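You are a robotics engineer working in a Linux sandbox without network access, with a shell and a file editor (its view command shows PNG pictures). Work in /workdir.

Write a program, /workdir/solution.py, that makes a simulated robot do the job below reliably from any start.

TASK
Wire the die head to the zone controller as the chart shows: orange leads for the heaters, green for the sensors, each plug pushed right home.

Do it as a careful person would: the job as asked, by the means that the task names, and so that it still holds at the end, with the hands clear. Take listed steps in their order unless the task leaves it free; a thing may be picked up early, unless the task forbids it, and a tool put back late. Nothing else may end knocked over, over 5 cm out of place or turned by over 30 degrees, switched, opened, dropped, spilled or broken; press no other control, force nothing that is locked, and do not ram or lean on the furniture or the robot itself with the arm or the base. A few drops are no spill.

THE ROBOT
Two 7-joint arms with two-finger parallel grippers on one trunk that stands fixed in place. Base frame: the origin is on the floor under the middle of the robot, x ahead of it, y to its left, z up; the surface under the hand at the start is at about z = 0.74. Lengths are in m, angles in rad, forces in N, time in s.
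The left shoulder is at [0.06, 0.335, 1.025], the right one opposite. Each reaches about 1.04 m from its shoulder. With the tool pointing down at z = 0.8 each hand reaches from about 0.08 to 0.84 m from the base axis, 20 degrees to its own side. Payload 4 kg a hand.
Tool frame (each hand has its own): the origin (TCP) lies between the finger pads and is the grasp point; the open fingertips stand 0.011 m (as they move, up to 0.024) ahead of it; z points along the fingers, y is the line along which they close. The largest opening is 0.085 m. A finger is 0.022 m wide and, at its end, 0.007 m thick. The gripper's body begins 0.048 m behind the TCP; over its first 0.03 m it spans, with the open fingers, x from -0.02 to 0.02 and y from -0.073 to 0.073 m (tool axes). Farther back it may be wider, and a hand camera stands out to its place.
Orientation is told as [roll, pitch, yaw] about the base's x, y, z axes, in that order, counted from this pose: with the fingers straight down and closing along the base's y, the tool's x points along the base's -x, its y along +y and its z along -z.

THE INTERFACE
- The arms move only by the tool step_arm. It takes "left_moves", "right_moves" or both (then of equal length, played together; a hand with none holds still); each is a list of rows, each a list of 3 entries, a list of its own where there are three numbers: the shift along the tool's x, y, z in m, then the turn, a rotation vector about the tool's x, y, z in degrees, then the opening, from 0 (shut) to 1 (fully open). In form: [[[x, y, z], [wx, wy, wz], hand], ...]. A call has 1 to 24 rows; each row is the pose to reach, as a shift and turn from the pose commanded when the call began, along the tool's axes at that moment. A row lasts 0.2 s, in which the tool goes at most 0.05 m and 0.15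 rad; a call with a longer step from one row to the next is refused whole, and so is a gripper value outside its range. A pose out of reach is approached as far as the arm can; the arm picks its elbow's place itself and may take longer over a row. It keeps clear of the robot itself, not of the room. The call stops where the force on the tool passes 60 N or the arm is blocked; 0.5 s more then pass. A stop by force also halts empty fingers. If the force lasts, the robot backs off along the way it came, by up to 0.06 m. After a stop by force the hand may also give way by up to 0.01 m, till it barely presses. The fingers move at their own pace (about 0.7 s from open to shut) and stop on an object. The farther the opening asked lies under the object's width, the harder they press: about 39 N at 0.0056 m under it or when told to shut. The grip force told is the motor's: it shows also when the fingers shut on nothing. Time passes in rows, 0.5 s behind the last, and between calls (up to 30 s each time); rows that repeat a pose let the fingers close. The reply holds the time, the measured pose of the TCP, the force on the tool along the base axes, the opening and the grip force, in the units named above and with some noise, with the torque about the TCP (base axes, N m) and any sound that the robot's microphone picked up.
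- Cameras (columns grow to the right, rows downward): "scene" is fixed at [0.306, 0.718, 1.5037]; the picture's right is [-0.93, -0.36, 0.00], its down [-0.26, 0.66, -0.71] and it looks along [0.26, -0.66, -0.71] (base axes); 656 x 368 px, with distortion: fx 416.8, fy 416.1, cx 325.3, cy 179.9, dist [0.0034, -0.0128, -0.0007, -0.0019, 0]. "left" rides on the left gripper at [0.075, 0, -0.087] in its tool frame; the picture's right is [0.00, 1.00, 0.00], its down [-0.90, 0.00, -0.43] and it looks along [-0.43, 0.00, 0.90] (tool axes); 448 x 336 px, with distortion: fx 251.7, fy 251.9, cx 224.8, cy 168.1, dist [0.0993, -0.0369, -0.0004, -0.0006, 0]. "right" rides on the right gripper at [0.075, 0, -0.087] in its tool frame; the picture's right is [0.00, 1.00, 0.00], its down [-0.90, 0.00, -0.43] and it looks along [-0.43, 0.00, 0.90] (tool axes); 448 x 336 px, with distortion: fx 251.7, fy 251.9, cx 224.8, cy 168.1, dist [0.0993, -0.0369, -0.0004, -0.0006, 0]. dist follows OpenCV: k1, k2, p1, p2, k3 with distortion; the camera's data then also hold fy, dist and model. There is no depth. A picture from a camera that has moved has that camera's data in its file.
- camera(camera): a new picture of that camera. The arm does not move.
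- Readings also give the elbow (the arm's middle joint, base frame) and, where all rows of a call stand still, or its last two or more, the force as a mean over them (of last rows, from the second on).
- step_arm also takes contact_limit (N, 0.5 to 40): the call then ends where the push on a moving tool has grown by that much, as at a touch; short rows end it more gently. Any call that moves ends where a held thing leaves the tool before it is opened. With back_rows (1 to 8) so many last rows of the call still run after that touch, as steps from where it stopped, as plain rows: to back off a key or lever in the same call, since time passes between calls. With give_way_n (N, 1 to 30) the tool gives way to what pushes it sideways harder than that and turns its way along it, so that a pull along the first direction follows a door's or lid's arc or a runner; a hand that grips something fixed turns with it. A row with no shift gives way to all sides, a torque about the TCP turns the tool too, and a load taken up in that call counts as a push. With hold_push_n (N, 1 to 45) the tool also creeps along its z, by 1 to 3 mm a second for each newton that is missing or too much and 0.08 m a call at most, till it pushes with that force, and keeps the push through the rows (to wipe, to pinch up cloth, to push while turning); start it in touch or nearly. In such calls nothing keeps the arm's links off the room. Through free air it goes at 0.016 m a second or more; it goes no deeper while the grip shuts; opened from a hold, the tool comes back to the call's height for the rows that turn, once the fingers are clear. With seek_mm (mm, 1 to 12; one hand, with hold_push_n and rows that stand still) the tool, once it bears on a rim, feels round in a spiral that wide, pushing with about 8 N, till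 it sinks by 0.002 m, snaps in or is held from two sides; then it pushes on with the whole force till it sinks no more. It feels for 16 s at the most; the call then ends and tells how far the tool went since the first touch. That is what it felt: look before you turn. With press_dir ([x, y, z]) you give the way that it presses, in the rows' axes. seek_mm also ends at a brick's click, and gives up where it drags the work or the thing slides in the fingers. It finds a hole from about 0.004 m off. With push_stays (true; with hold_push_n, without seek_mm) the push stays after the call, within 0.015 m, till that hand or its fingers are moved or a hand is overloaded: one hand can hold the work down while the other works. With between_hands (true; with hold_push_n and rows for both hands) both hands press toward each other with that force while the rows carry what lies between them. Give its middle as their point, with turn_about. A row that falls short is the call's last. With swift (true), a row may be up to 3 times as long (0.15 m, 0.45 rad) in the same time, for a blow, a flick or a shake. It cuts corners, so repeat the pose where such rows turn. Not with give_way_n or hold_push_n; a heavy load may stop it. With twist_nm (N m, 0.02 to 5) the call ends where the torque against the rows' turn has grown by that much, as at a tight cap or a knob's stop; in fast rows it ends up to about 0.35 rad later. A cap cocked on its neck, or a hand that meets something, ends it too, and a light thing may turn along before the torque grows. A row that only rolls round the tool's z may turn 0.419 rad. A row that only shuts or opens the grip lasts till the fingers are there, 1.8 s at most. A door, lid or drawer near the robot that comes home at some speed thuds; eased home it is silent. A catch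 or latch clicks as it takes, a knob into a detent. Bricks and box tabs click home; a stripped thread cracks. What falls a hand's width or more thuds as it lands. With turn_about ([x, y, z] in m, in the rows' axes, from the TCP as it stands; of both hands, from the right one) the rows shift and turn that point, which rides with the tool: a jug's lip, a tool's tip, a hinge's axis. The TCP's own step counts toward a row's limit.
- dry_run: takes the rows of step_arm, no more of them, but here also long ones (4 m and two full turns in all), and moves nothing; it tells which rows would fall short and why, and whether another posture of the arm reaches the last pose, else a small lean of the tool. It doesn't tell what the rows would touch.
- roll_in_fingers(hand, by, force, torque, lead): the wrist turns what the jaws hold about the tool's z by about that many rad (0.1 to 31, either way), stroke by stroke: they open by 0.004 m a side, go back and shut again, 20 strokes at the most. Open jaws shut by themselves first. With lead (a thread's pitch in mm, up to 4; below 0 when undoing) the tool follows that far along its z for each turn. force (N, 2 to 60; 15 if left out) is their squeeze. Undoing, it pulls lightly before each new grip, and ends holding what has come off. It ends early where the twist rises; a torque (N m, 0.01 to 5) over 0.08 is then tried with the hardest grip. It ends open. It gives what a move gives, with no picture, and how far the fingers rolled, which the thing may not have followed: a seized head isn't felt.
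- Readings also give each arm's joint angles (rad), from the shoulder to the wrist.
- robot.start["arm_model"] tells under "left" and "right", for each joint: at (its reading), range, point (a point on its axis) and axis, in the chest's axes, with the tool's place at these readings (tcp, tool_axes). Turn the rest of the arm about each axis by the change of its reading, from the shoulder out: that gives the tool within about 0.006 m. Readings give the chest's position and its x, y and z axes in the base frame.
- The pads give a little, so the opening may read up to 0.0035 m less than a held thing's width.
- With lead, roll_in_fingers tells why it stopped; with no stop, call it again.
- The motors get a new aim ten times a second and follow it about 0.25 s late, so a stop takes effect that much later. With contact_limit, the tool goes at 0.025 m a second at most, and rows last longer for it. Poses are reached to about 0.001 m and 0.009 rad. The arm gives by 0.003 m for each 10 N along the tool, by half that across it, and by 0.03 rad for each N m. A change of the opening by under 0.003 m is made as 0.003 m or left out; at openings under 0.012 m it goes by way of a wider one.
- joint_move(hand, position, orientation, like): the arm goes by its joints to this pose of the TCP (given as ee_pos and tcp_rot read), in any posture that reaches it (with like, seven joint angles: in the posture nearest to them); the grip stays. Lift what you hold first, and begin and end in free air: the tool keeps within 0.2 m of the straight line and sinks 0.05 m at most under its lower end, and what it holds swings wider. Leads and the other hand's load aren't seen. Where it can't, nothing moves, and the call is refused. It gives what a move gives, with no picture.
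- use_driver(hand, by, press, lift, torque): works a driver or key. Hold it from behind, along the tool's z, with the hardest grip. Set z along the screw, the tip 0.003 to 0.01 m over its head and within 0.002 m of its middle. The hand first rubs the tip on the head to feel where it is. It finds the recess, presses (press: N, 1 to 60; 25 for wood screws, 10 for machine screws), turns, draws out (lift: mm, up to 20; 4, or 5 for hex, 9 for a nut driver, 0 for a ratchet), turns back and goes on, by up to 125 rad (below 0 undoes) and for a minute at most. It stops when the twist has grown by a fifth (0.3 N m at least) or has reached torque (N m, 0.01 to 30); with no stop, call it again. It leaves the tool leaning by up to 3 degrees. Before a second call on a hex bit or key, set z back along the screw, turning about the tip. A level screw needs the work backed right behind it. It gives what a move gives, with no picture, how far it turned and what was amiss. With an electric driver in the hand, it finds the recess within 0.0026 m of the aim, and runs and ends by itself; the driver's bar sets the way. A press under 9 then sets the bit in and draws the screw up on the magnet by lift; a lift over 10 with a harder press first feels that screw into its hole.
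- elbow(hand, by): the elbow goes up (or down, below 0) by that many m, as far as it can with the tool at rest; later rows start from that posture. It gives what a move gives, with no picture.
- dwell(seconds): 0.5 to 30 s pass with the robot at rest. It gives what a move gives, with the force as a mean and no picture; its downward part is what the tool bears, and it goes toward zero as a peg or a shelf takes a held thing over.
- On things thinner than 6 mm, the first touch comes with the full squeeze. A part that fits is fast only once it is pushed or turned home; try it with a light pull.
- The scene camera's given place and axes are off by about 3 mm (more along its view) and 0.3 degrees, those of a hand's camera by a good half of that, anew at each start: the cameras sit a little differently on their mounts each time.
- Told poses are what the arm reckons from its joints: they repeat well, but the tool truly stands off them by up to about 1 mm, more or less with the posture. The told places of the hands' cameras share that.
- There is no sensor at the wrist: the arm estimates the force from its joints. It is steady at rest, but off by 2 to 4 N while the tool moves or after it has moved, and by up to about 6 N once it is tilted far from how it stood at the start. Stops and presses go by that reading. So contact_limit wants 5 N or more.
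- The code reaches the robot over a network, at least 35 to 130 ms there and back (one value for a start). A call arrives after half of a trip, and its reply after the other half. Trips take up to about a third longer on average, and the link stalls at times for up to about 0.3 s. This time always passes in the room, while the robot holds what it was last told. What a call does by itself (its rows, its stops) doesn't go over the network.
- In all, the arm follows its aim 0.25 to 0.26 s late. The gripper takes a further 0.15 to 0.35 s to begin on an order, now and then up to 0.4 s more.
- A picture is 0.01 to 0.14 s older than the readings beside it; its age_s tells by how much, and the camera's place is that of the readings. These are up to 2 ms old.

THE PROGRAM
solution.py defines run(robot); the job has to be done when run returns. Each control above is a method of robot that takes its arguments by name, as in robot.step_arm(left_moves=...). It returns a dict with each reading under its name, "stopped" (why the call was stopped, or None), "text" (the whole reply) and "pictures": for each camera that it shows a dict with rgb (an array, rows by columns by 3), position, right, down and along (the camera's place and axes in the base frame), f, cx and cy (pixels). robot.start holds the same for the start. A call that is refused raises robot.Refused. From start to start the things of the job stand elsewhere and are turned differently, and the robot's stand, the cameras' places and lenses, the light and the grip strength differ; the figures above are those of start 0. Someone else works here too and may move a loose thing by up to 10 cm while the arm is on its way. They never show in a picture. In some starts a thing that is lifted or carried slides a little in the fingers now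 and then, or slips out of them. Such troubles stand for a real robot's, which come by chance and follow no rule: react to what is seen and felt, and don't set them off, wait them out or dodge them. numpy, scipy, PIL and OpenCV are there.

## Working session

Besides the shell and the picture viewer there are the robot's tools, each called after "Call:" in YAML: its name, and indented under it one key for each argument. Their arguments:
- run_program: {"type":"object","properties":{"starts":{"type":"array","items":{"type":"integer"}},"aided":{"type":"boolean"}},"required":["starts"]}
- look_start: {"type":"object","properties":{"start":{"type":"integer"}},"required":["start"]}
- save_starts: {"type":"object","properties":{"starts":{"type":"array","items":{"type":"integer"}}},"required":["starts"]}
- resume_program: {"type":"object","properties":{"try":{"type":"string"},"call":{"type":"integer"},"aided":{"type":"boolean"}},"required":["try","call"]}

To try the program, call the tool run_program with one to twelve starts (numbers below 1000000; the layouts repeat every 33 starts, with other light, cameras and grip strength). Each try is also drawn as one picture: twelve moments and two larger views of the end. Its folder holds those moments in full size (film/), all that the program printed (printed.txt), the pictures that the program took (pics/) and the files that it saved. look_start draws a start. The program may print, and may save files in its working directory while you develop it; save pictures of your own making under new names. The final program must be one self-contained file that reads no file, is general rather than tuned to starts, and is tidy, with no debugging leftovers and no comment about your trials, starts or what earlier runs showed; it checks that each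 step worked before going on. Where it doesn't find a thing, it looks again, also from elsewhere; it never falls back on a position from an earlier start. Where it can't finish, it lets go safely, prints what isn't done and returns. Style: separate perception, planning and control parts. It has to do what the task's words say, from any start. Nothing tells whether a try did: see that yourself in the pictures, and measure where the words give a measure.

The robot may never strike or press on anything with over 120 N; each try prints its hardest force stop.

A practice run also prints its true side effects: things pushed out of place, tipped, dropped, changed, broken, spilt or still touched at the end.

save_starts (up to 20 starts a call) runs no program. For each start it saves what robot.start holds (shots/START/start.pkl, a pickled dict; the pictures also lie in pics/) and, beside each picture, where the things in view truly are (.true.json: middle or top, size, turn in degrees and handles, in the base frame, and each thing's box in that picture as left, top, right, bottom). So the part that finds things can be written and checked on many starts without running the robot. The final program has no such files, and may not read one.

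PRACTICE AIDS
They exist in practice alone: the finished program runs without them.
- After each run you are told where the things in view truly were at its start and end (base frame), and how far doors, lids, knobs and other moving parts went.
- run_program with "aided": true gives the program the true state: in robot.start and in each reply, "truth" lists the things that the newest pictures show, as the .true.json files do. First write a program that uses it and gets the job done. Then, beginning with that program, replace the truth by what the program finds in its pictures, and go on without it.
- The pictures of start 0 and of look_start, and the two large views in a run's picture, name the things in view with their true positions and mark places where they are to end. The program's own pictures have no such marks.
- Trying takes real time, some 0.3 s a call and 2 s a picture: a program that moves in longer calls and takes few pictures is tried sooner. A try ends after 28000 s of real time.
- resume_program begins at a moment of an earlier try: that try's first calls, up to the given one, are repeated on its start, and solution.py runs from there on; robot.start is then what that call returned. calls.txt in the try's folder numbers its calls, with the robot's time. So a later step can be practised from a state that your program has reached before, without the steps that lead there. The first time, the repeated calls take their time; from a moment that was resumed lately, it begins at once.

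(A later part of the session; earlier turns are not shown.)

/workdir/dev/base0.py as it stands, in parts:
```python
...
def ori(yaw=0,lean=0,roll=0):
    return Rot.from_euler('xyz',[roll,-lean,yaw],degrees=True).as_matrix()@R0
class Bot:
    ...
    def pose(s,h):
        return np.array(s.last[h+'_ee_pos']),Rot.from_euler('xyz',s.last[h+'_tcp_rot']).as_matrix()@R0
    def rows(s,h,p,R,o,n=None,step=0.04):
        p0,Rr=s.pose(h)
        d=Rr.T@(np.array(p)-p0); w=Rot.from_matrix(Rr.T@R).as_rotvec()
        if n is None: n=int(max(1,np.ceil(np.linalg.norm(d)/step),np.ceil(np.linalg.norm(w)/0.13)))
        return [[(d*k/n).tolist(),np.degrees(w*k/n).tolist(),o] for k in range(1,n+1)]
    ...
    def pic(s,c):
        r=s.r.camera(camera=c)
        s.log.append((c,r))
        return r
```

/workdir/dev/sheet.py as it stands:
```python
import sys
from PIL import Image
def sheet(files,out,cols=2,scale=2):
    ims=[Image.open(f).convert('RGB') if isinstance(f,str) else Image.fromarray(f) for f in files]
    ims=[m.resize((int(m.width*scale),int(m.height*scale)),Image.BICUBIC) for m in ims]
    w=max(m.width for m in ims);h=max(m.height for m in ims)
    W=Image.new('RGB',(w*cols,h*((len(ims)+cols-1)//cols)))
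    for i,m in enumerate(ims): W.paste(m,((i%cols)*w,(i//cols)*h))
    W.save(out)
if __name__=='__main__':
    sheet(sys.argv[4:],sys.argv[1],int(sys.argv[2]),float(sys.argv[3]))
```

```bash
cd /workdir; head -75 runs/003_start0/printed.txt | cut -c1-260; ls runs/003_start0/pics/*.png | xargs -n1 basename | tr '\n' ' '; F=($(ls runs/003_start0/pics/*left.png)); python3 dev/sheet.py v/a.png 4 1.1 ${F[@]:1}
```

```text
go left t 2.5 err [-0.0003 -0.0005 -0.    ] [ 0.0032  0.1604 -0.3178] F [1.4, -0.1, 2.2] w 0.0393 None []
go left t 3.8 err [ 0.0005  0.0006 -0.0001] [ 0.1632 -0.1858  0.3572] F [2.1, -0.8, 1.2] w 0.0393 None []
go left t 5.3 err [ 0.0003 -0.0003  0.0014] [ 0.002   0.1031 -0.2032] F [2.1, 0.1, 2.7] w 0.0248 None []
    5.3 [0.6082, 0.2089, 0.7684] [0.0, -0.26, -0.021] F [2.1, 0.1, 2.7] [0.04, 0.27, -0.18] 0.0248 39.1 None []
off [-0.0049  0.0003  0.0235]
go left t 6.4 err [-0.0005  0.001  -0.0008] [-0.1125 -0.1244  0.2827] F [0.9, -0.5, 3.2] w 0.0248 None []
[{'name': 'green sensor plug', 'centre': [0.618, 0.209, 0.795], 'size': [0.025, 0.014, 0.051], 'yaw': -91.0, 'tilt': 90, 'foot_top_z': [0.788, 0.802]}]
go left t 7.5 err [ 0.0004 -0.0001  0.0003] [-0.0555 -0.126  -0.1868] F [0.3, -0.1, 1.8] w 0.0248 None []
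go left t 8.6 err [-0.     -0.0006 -0.0008] [0.1106 0.1032 0.1442] F [-0.5, -2.7, 2.1] w 0.0248 None []
[{'name': 'green sensor plug', 'centre': [0.631, 0.178, 0.787], 'size': [0.025, 0.014, 0.051], 'yaw': -90.0, 'tilt': 90, 'foot_top_z': [0.78, 0.794]}]
    9.5 [0.6231, 0.1781, 0.8082] [0.002, -0.26, 0.002] F [-0.7, -3.0, 3.1] [0.33, 0.03, 0.0] 0.0248 39.3 None []
[([0.634, 0.177, 0.787], -90.0, 90)]
    10.3 [0.6249, 0.1787, 0.8082] [0.002, -0.26, 0.002] F [-1.0, -1.9, 2.3] [0.14, 0.04, -0.06] 0.0248 38.7 None []
[([0.635, 0.178, 0.787], -90.0, 90)]
    11.1 [0.6267, 0.1785, 0.8083] [0.004, -0.26, 0.0] F [-1.3, -1.1, 2.3] [0.09, 0.07, -0.03] 0.0248 39.1 None []
[([0.637, 0.178, 0.787], -90.0, 90)]
    12.1 [0.6289, 0.1783, 0.8082] [0.004, -0.26, 0.002] F [-1.9, -1.3, 1.6] [0.11, -0.05, -0.12] 0.0248 38.8 None []
[([0.639, 0.178, 0.787], -90.0, 90)]
    12.9 [0.629, 0.1783, 0.8092] [0.003, -0.256, 0.002] F [-6.1, -1.2, 4.0] [0.17, -0.01, -0.08] 0.0248 38.9 None []
[([0.64, 0.178, 0.788], -90.0, 90)]
    13.7 [0.629, 0.1783, 0.8093] [0.003, -0.254, 0.002] F [-7.7, -1.3, 4.3] [0.16, -0.01, -0.08] 0.0248 39.0 None []
[([0.64, 0.178, 0.788], -90.0, 90)]
    14.6 [0.6291, 0.1783, 0.8093] [0.005, -0.253, 0.002] F [-12.0, -0.7, 6.8] [0.18, 0.04, -0.06] 0.0248 39.0 None []
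[([0.64, 0.178, 0.788], -90.0, 90)]
    15.4 [0.6292, 0.1782, 0.8094] [0.005, -0.248, 0.002] F [-15.6, -0.1, 7.1] [0.22, 0.04, -0.04] 0.0248 38.9 None []
[([0.64, 0.178, 0.788], -90.0, 89)]
    16.2 [0.6292, 0.1783, 0.8095] [0.007, -0.246, 0.0] F [-19.9, -0.3, 9.8] [0.22, 0.05, -0.02] 0.0248 38.2 None []
[([0.64, 0.178, 0.788], -90.0, 89)]
    17.0 [0.6293, 0.1782, 0.8096] [0.007, -0.241, 0.0] F [-23.8, 0.3, 11.3] [0.27, 0.08, -0.04] 0.0248 38.7 None []
[([0.64, 0.178, 0.788], -90.0, 89)]
    17.8 [0.6294, 0.1782, 0.8097] [0.009, -0.239, 0.0] F [-26.1, 1.0, 12.2] [0.29, 0.15, -0.03] 0.0248 38.5 None []
[([0.64, 0.178, 0.788], -90.0, 89)]
    18.6 [0.6296, 0.1783, 0.8097] [0.009, -0.236, -0.002] F [-29.6, 0.7, 13.1] [0.28, 0.2, -0.02] 0.0248 38.6 None []
[([0.64, 0.178, 0.788], -90.0, 89)]
    19.5 [0.6297, 0.1783, 0.8098] [0.01, -0.232, -0.001] F [-33.8, 1.3, 15.0] [0.3, 0.26, 0.02] 0.0248 39.1 None []
[([0.64, 0.178, 0.788], -90.0, 88)]
    20.3 [0.6298, 0.1782, 0.8099] [0.012, -0.227, -0.002] F [-35.7, 1.1, 16.1] [0.25, 0.36, -0.03] 0.0248 38.7 None []
[([0.64, 0.178, 0.788], -90.0, 88)]
t: 20.3
left_ee_pos: [0.6298, 0.1782, 0.8099]
left_tcp_rot: [0.012, -0.227, -0.002]
left_force: [-35.7, 1.1, 16.1]
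left_wrist_torque: [0.25, 0.36, -0.03]
left_width: 0.0248
left_finger_force: 38.7
left_joint angles: [0.117, 0.805, -0.307, 1.536, 0.496, 0.667, 2.464]
left_elbow: [0.3609, 0.2999, 1.3182]
right_ee_pos: [0.4323, -0.1533, 1.0689]
right_tcp_rot: [0.002, 0.0, 0.0]
right_force: [-0.4, -0.2, 0.3]
right_wrist_torque: [0.05, -0.07, -0.07]
right_width: 0.0852
right_finger_force: 0.1
right_joint angles: [-0.079, 0.328, -0.724, 1.477, 0.216, 1.419, 2.491]
right_elbow: [0.1912, -0.347, 1.4241]
left joints allow a turn about the tool's z of: [1.047, -6.283]
chest position: [-0.0009, -0.0001, 1.0247]
chest axes: [[1.0, 0.0, 0.0011], [0.0, 1.0, 0.0], [-0.0011, 0.0, 1.0]]
go left t 22.5 err [0.0004 0.0006 0.0009] [0. 0. 0.] F [-0.8, -1.3, 2.4] w 0.0348 None []
    22.5 [0.6302, 0.1788, 0.8108] [0.012, -0.227, -0.002] F [-0.8, -1.3, 2.4] [0.08, 0.09, -0.11] 0.0348 0.1 None []
go left t 23.7 err [ 0.0163  0.0009 -0.003 ] [-0.3911 -1.7758  0.0183] F [-0.2, -0.5, 1.5] w 0.0348 None []
[]
go left t 25.0 err [-0.0004 -0.0003  0.0004] [-0.2795 -0.2859 -0.0652] F [0.0, 0.7, 3.5] w 0.0348 None []
go left t 27.2 err [-0.0005  0.0006 -0.001 ] [0.0669 0.2071 0.181 ] F [2.0, 0.3, 2.6] w 0.0316 None []
go left t 28.5 err [-0.0002 -0.0007 -0.0003] [-0.0198  0.2958 -0.2495] F [2.3, -0.9, 3.7] w 0.0316 None []
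go left t 30.0 err [0.0003 0.0006 0.0014] [-0.2317 -0.3588  0.2655] F [1.7, -0.1, 3.9] w 0.0179 None []
    30.0 [0.6338, 0.321, 0.7684] [-0.002, -0.269, -0.309] F [1.7, -0.1, 3.9] [-0.04, 0.59, -0.03] 0.0179 39.1 None []
off [-0.0055 -0.0007  0.0216]
go left t 31.1 err [ 0.0002 -0.0006 -0.0005] [ 0.0499  0.1524 -0.2774] F [1.8, 1.1, 2.0] w 0.0179 None []
[{'name': 'orange heater plug', 'centre': [0.643, 0.316, 0.798], 'size': [0.018, 0.018, 0.05], 'yaw': -109.0, 'tilt': 90, 'foot_top_z': [0.788, 0.807]}]
go left t 32.8 err [0.0002 0.001  0.0008] [ 0.2764 -0.4126  0.0751] F [0.5, 0.3, 3.4] w 0.0179 None []
go left t 33.8 err [-0.0006 -0.0008 -0.0017] [-0.2217  0.5615 -0.0582] F [-0.7, 0.6, 2.5] w 0.0179 None []
[{'name': 'orange heater plug', 'centre': [0.63, 0.225, 0.787], 'size': [0.018, 0.018, 0.05], 'yaw': -90.0, 'tilt': 89, 'foot_top_z': [0.777, 0.797]}]
    34.8 [0.6227, 0.2246, 0.8059] [-0.003, -0.255, 0.0] F [0.3, 0.4, 1.9] [-0.19, 0.16, -0.14] 0.0179 39.0 None []
[([0.633, 0.224, 0.787], -90.0, 89)]
000_left.png 000_right.png 000_scene.png 002_left.png 004_left.png 007_left.png 009_left.png 011_left.png 013_left.png 030_left.png 033_left.png 035_left.png 037_scene.png 039_left.png 041_left.png 043_left.png 046_left.png 048_left.png 050_left.png 067_left.png 070_left.png 072_left.png 074_scene.png 
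```

View /workdir/v/a.png

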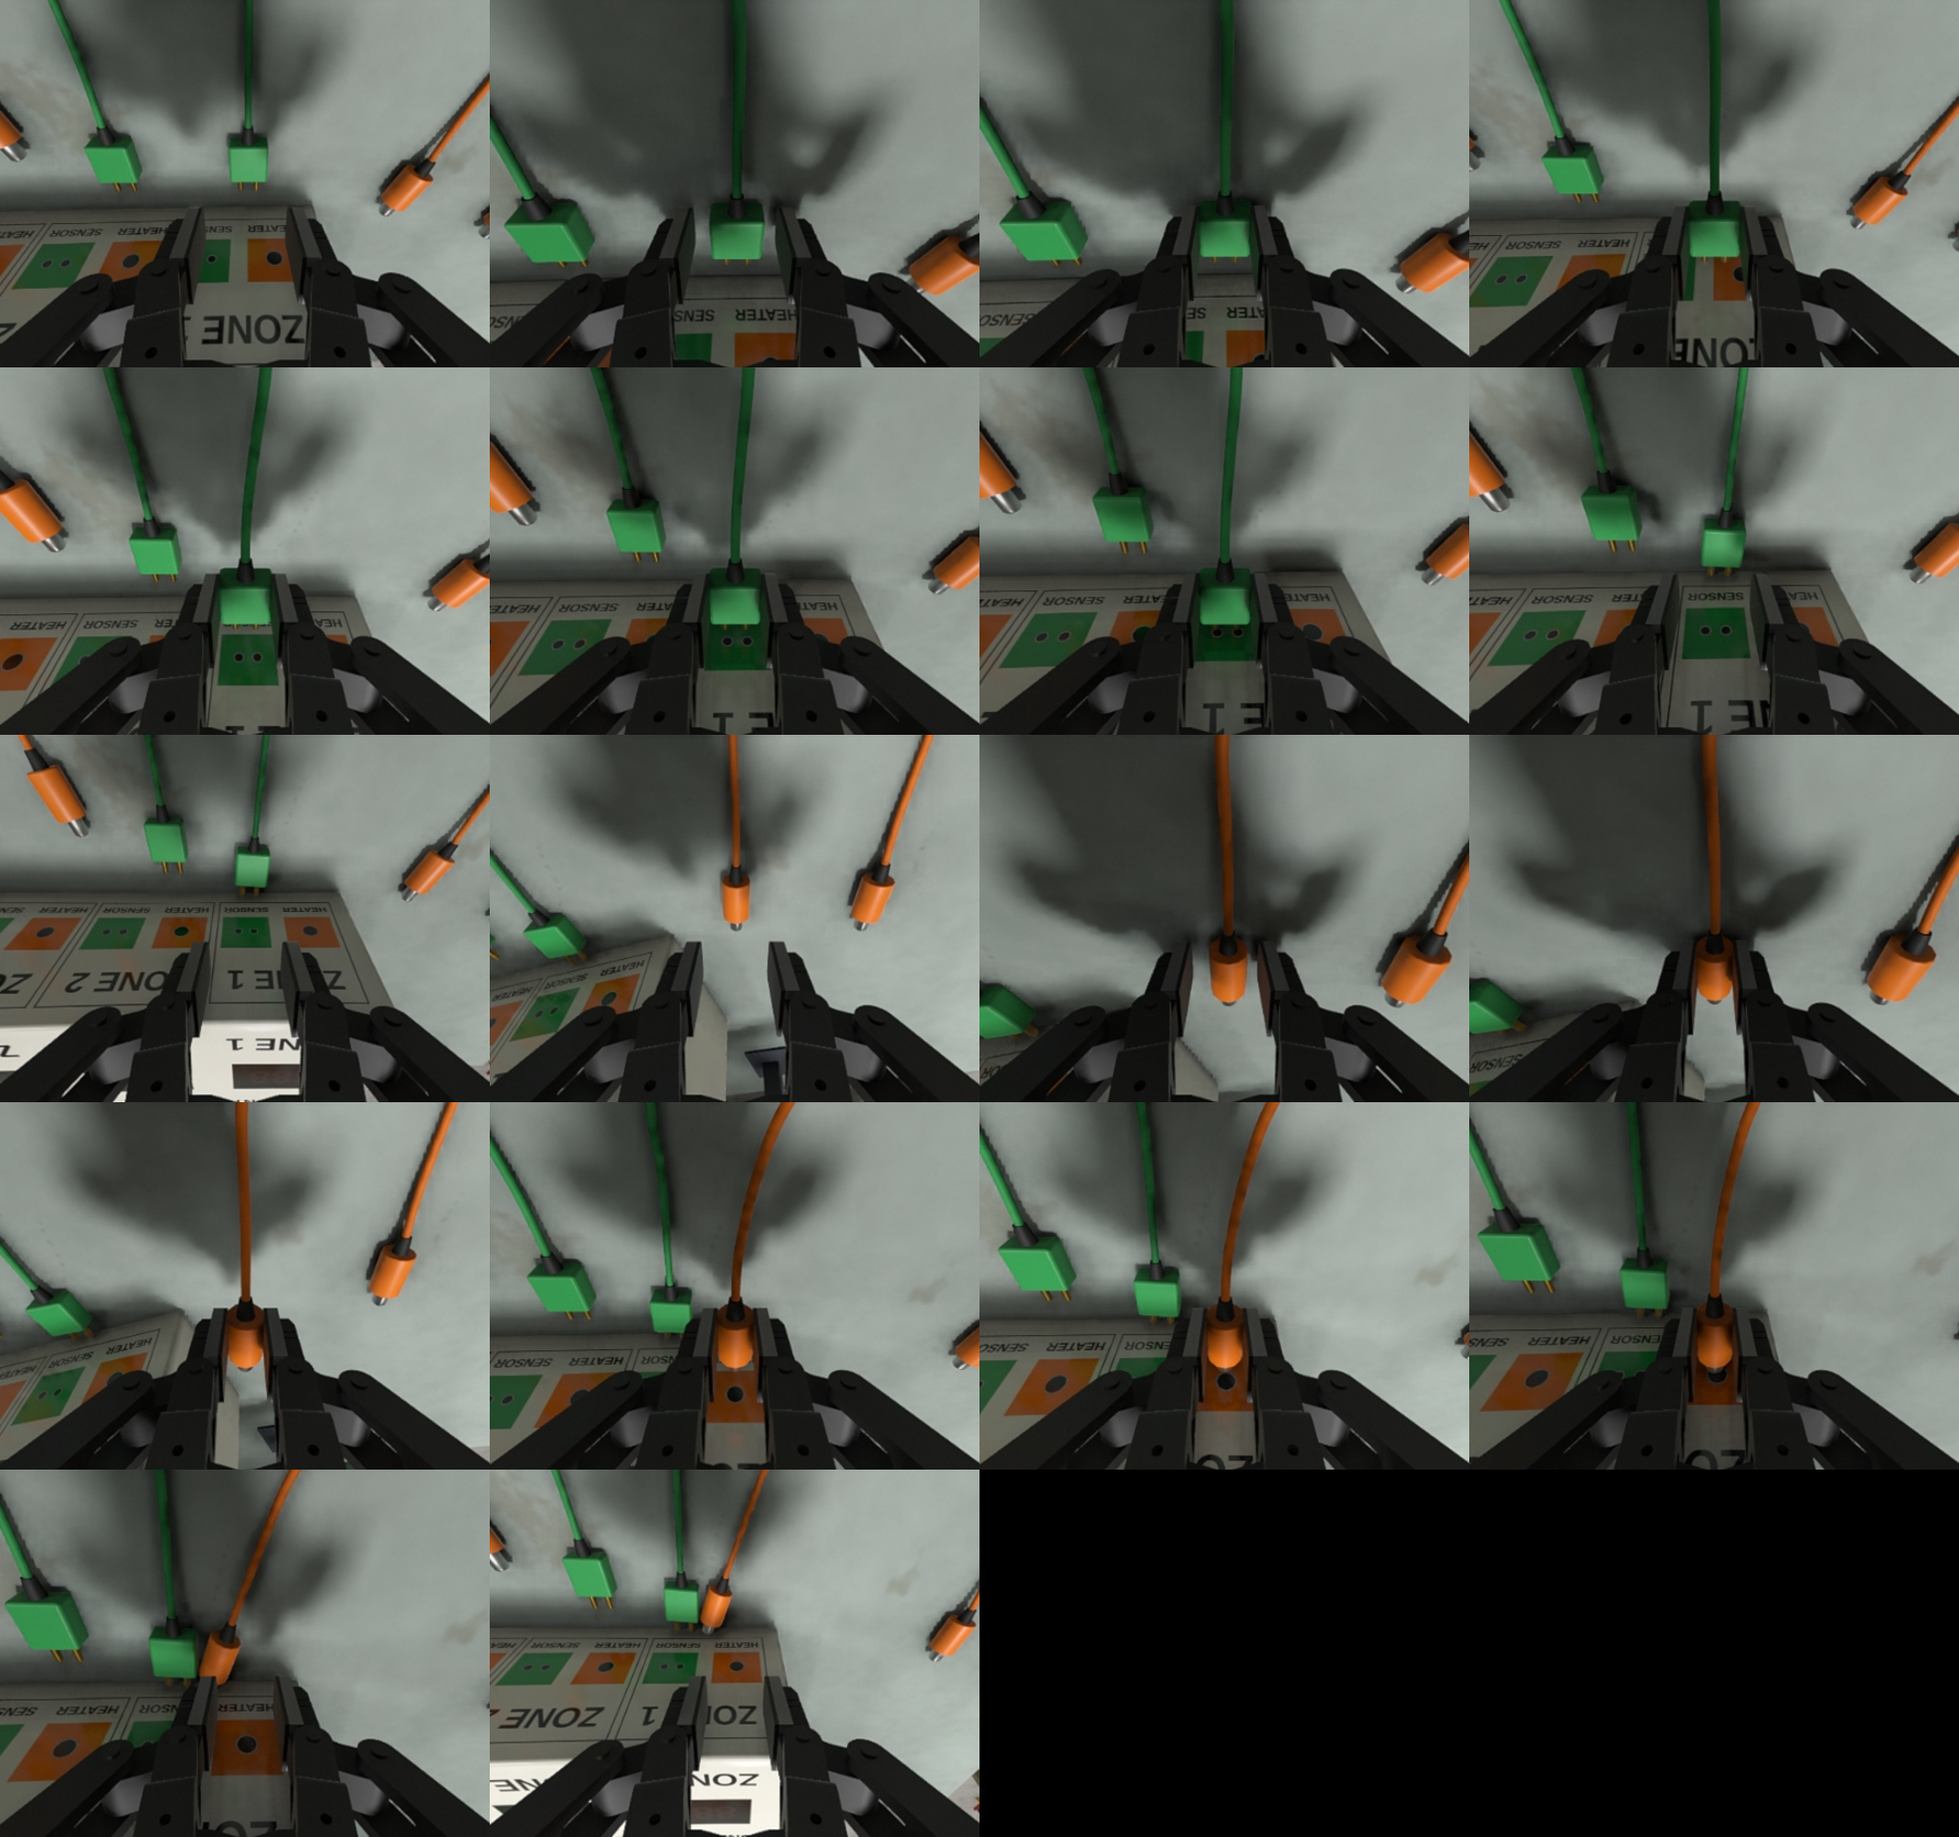

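View /workdir/runs/003_start0/film.png

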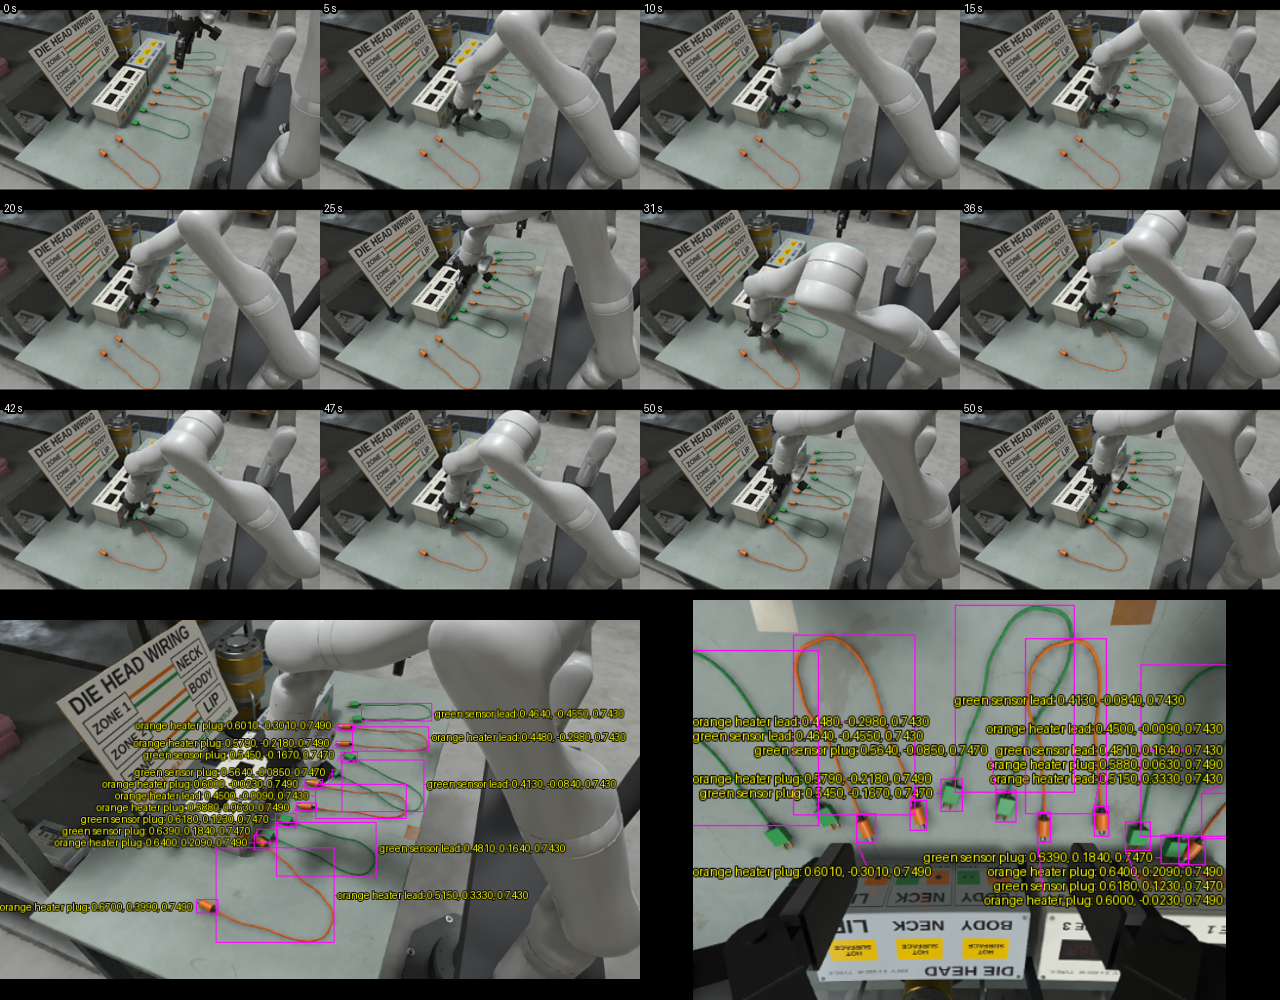

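```bash
cd /workdir; sed -n 10,16p runs/003_start0/calls.txt; cat dev/base0.py - > solution.py <<'EOF'
def show(r,h,y=None):
    print('   ',r['t'],r[h+'_ee_pos'],r[h+'_tcp_rot'],'F',r[h+'_force'],r[h+'_wrist_torque'],r[h+'_width'],r['stopped'],{k:v for k,v in r.items() if not k.startswith(('left_','right_','chest','left j','right j')) and k not in('t','text','truth','pictures','stopped')})
    print('        ',[ (t['centre'],t['yaw'],t['tilt']) for t in r['truth'] if 'plug' in t['name'] and t['centre'][2]>0.76])
def run(robot):
    b=Bot(robot); h='left'; b.open[h]=0.0
    p0,Rr=b.pose(h)
    b.last=robot.step_arm(left_moves=[[(Rr.T@[0.006,0,0]).tolist(),[0,0,0],0.0]]); show(b.last,h)
    b.pic(h)
    b.last=robot.step_arm(left_moves=[[[0,0,0],[0,0,0],0.0]]*3,hold_push_n=25,seek_mm=4,press_dir=(Rr.T@[1,0,0]).tolist()); show(b.last,h)
    print(b.last['text'])
    b.pic(h)
    b.last=robot.dwell(seconds=0.5); show(b.last,h)
    for k in range(4):
        b.last=robot.step_arm(left_moves=[[(Rr.T@[-0.002,0,0]).tolist(),[0,0,0],0.0]]); show(b.last,h)
    pickle.dump(b.log,open('log.pkl','wb'))
EOF
```

```text
10 7.7 s camera
11 8.6 s step_arm
12 8.7 s camera
13 9.5 s step_arm
14 10.3 s step_arm
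15 11.1 s step_arm
16 12.1 s step_arm
```

Call:
resume_program:
  try: "003_start0"
  call: 11
  aided: true

```text
start 0: the program ran to its end; ended at 19 s after 9 calls; force stops 0; side effects: dw sensor0 lead a is still touched; picture: runs/004_start0/film.png
truly, at the start (base frame, m): orange heater lead middle [0.517, 0.403, 0.743]; orange heater plug middle [0.67, 0.4, 0.749], turned -108.0 degrees; orange heater plug middle [0.644, 0.317, 0.749], turned -108.0 degrees; green sensor lead middle [0.471, 0.169, 0.743]; green sensor plug middle [0.619, 0.209, 0.747], turned -91.0 degrees; green sensor plug middle [0.618, 0.123, 0.747], turned -91.0 degrees; orange heater lead middle [0.45, -0.009, 0.743]; orange heater plug middle [0.588, 0.063, 0.749], turned -79.0 degrees; orange heater plug middle [0.6, -0.023, 0.749], turned -86.0 degrees; green sensor lead middle [0.413, -0.084, 0.743]; green sensor plug middle [0.564, -0.085, 0.747], turned -101.0 degrees; green sensor plug middle [0.545, -0.167, 0.747], turned -107.0 degrees; orange heater lead middle [0.448, -0.298, 0.743]; orange heater plug middle [0.579, -0.218, 0.749], turned -75.0 degrees; orange heater plug middle [0.601, -0.301, 0.749], turned -75.0 degrees; green sensor lead middle [0.464, -0.455, 0.743]
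truly, at the end (base frame, m): orange heater lead middle [0.517, 0.403, 0.743]; orange heater plug middle [0.67, 0.4, 0.749], turned -108.0 degrees; orange heater plug middle [0.644, 0.317, 0.749], turned -108.0 degrees; green sensor lead middle [0.489, 0.164, 0.753]; green sensor plug middle [0.65, 0.179, 0.791], turned -90.0 degrees; green sensor plug middle [0.618, 0.123, 0.747], turned -91.0 degrees; orange heater lead middle [0.45, -0.009, 0.743]; orange heater plug middle [0.588, 0.063, 0.749], turned -79.0 degrees; orange heater plug middle [0.6, -0.023, 0.749], turned -86.0 degrees; green sensor lead middle [0.413, -0.084, 0.743]; green sensor plug middle [0.564, -0.085, 0.747], turned -101.0 degrees; green sensor plug middle [0.545, -0.167, 0.747], turned -107.0 degrees; orange heater lead middle [0.448, -0.298, 0.743]; orange heater plug middle [0.579, -0.218, 0.749], turned -75.0 degrees; orange heater plug middle [0.601, -0.301, 0.749], turned -75.0 degrees; green sensor lead middle [0.464, -0.455, 0.743]
    9.4 [0.6271, 0.1788, 0.8085] [0.002, -0.26, 0.002] F [-0.7, -2.7, 3.0] [0.25, 0.03, -0.05] 0.0248 None {}
         [([0.638, 0.178, 0.787], -90.0, 90)]
    14.4 [0.6425, 0.1795, 0.8124] [0.005, -0.221, 0.002] F [-2.3, -0.9, 4.4] [0.04, 0.1, -0.05] 0.0248 stopped in row 3 (left hand): it sank and bears again, or is held from two sides; the commanded pose is now the measured one {'the left tool went since the first touch': [0.0133, 0.0012, 0.0032], 'heard': 'snap', 'stopped in row 3 (left hand)': 'it sank and bears again, or is held from two sides; the commanded pose is now the measured one'}
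         [([0.652, 0.179, 0.791], -90.0, 88)]
t: 14.4
left_ee_pos: [0.6425, 0.1795, 0.8124]
left_tcp_rot: [0.005, -0.221, 0.002]
left_force: [-2.3, -0.9, 4.4]
left_mean force: [-9.77, -0.88, 5.13]
left_wrist_torque: [0.04, 0.1, -0.05]
left_width: 0.0248
left_finger_force: 38.6
left_joint angles: [0.099, 0.822, -0.325, 1.487, 0.487, 0.702, 2.491]
left_elbow: [0.3659, 0.3049, 1.313]
right_ee_pos: [0.4332, -0.1535, 1.0684]
right_tcp_rot: [0.002, 0.002, 0.0]
right_force: [-0.4, 0.1, -0.5]
right_mean force: [-0.41, -0.1, 0.1]
right_wrist_torque: [-0.06, -0.01, -0.04]
right_width: 0.0852
right_finger_force: 0.1
right_joint angles: [-0.079, 0.328, -0.724, 1.477, 0.216, 1.419, 2.491]
right_elbow: [0.1912, -0.347, 1.4241]
left joints allow a turn about the tool's z of: [0.873, -6.283]
the left tool went since the first touch: [0.0133, 0.0012, 0.0032]
chest position: [-0.0001, -0.0001, 1.0248]
chest axes: [[1.0, 0.0, 0.0], [0.0, 1.0, 0.0], [0.0, 0.0, 1.0]]
heard: snap
stopped in row 3 (left hand): it sank and bears again, or is held from two sides; the commanded pose is now the measured one
    15.7 [0.6424, 0.1796, 0.8124] [0.005, -0.223, 0.002] F [-2.5, -0.7, 5.4] [-0.01, 0.04, -0.06] 0.0248 None {}
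         [([0.652, 0.179, 0.791], -90.0, 88)]
    16.5 [0.6424, 0.1796, 0.8124] [0.005, -0.223, 0.002] F [1.3, -0.6, 3.4] [0.02, 0.04, -0.06] 0.0248 None {}
         [([0.652, 0.179, 0.791], -90.0, 88)]
    17.3 [0.6424, 0.1795, 0.8123] [0.007, -0.225, 0.002] F [5.7, -1.1, 1.6] [0.03, -0.07, -0.05] 0.0248 None {}
         [([0.652, 0.179, 0.791], -90.0, 88)]
    18.1 [0.6414, 0.1797, 0.8123] [0.005, -0.228, 0.002] F [8.5, -1.2, 0.6] [0.0, -0.11, -0.04] 0.0248 None {}
         [([0.651, 0.179, 0.791], -90.0, 88)]
    18.9 [0.6398, 0.1796, 0.8125] [0.005, -0.228, 0.003] F [9.7, -0.8, 0.0] [-0.01, 0.04, -0.06] 0.0248 None {}
         [([0.65, 0.179, 0.791], -90.0, 88)]
```

```bash
cd /workdir; cat dev/base0.py - > solution.py <<'EOF'
def both(b,L,Rr):
    n=max(len(b.rows('left',*L,1.0)),len(b.rows('right',*Rr,1.0)))
    b.last=b.r.step_arm(left_moves=b.rows('left',*L,1.0,n),right_moves=b.rows('right',*Rr,1.0,n))
    print(b.last['t'],b.last['stopped'],b.last['left_joint angles'],b.last['right_joint angles'])
    for h in('left','right'):
        r=b.pic(h); r['state']=b.last
def run(robot):
    b=Bot(robot)
    both(b,([0.47,0.25,1.08],ori(0,0)),([0.47,-0.22,1.08],ori(0,0)))
    both(b,([0.50,0.18,0.95],ori(0,25)),([0.50,-0.15,0.95],ori(0,25)))
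    both(b,([0.55,0.22,0.86],ori(-25,20)),([0.55,-0.22,0.86],ori(25,20)))
    both(b,([0.55,0.13,0.86],ori(25,5)),([0.55,-0.13,0.86],ori(-25,5)))
    both(b,([0.55,0.16,0.82],ori(0,25)),([0.55,-0.16,0.82],ori(0,25)))
    both(b,([0.53,0.20,1.15],ori(0,40)),([0.50,-0.15,1.10],ori(0,10)))
    p,R=b.pose('left')
    for tgt in [([0.64,-0.3,0.81],ori(0,15)),([0.6,0.3,0.77],ori(-70,15)),([0.6,0.3,0.77],ori(90,15))]:
        r=robot.dry_run(left_moves=b.rows('left',*tgt,1.0,2)); print(r['text'],{k:v for k,v in r.items() if k not in('truth','text')})
    pickle.dump(b.log,open('log.pkl','wb'))
EOF
```

```text
(no output)
```

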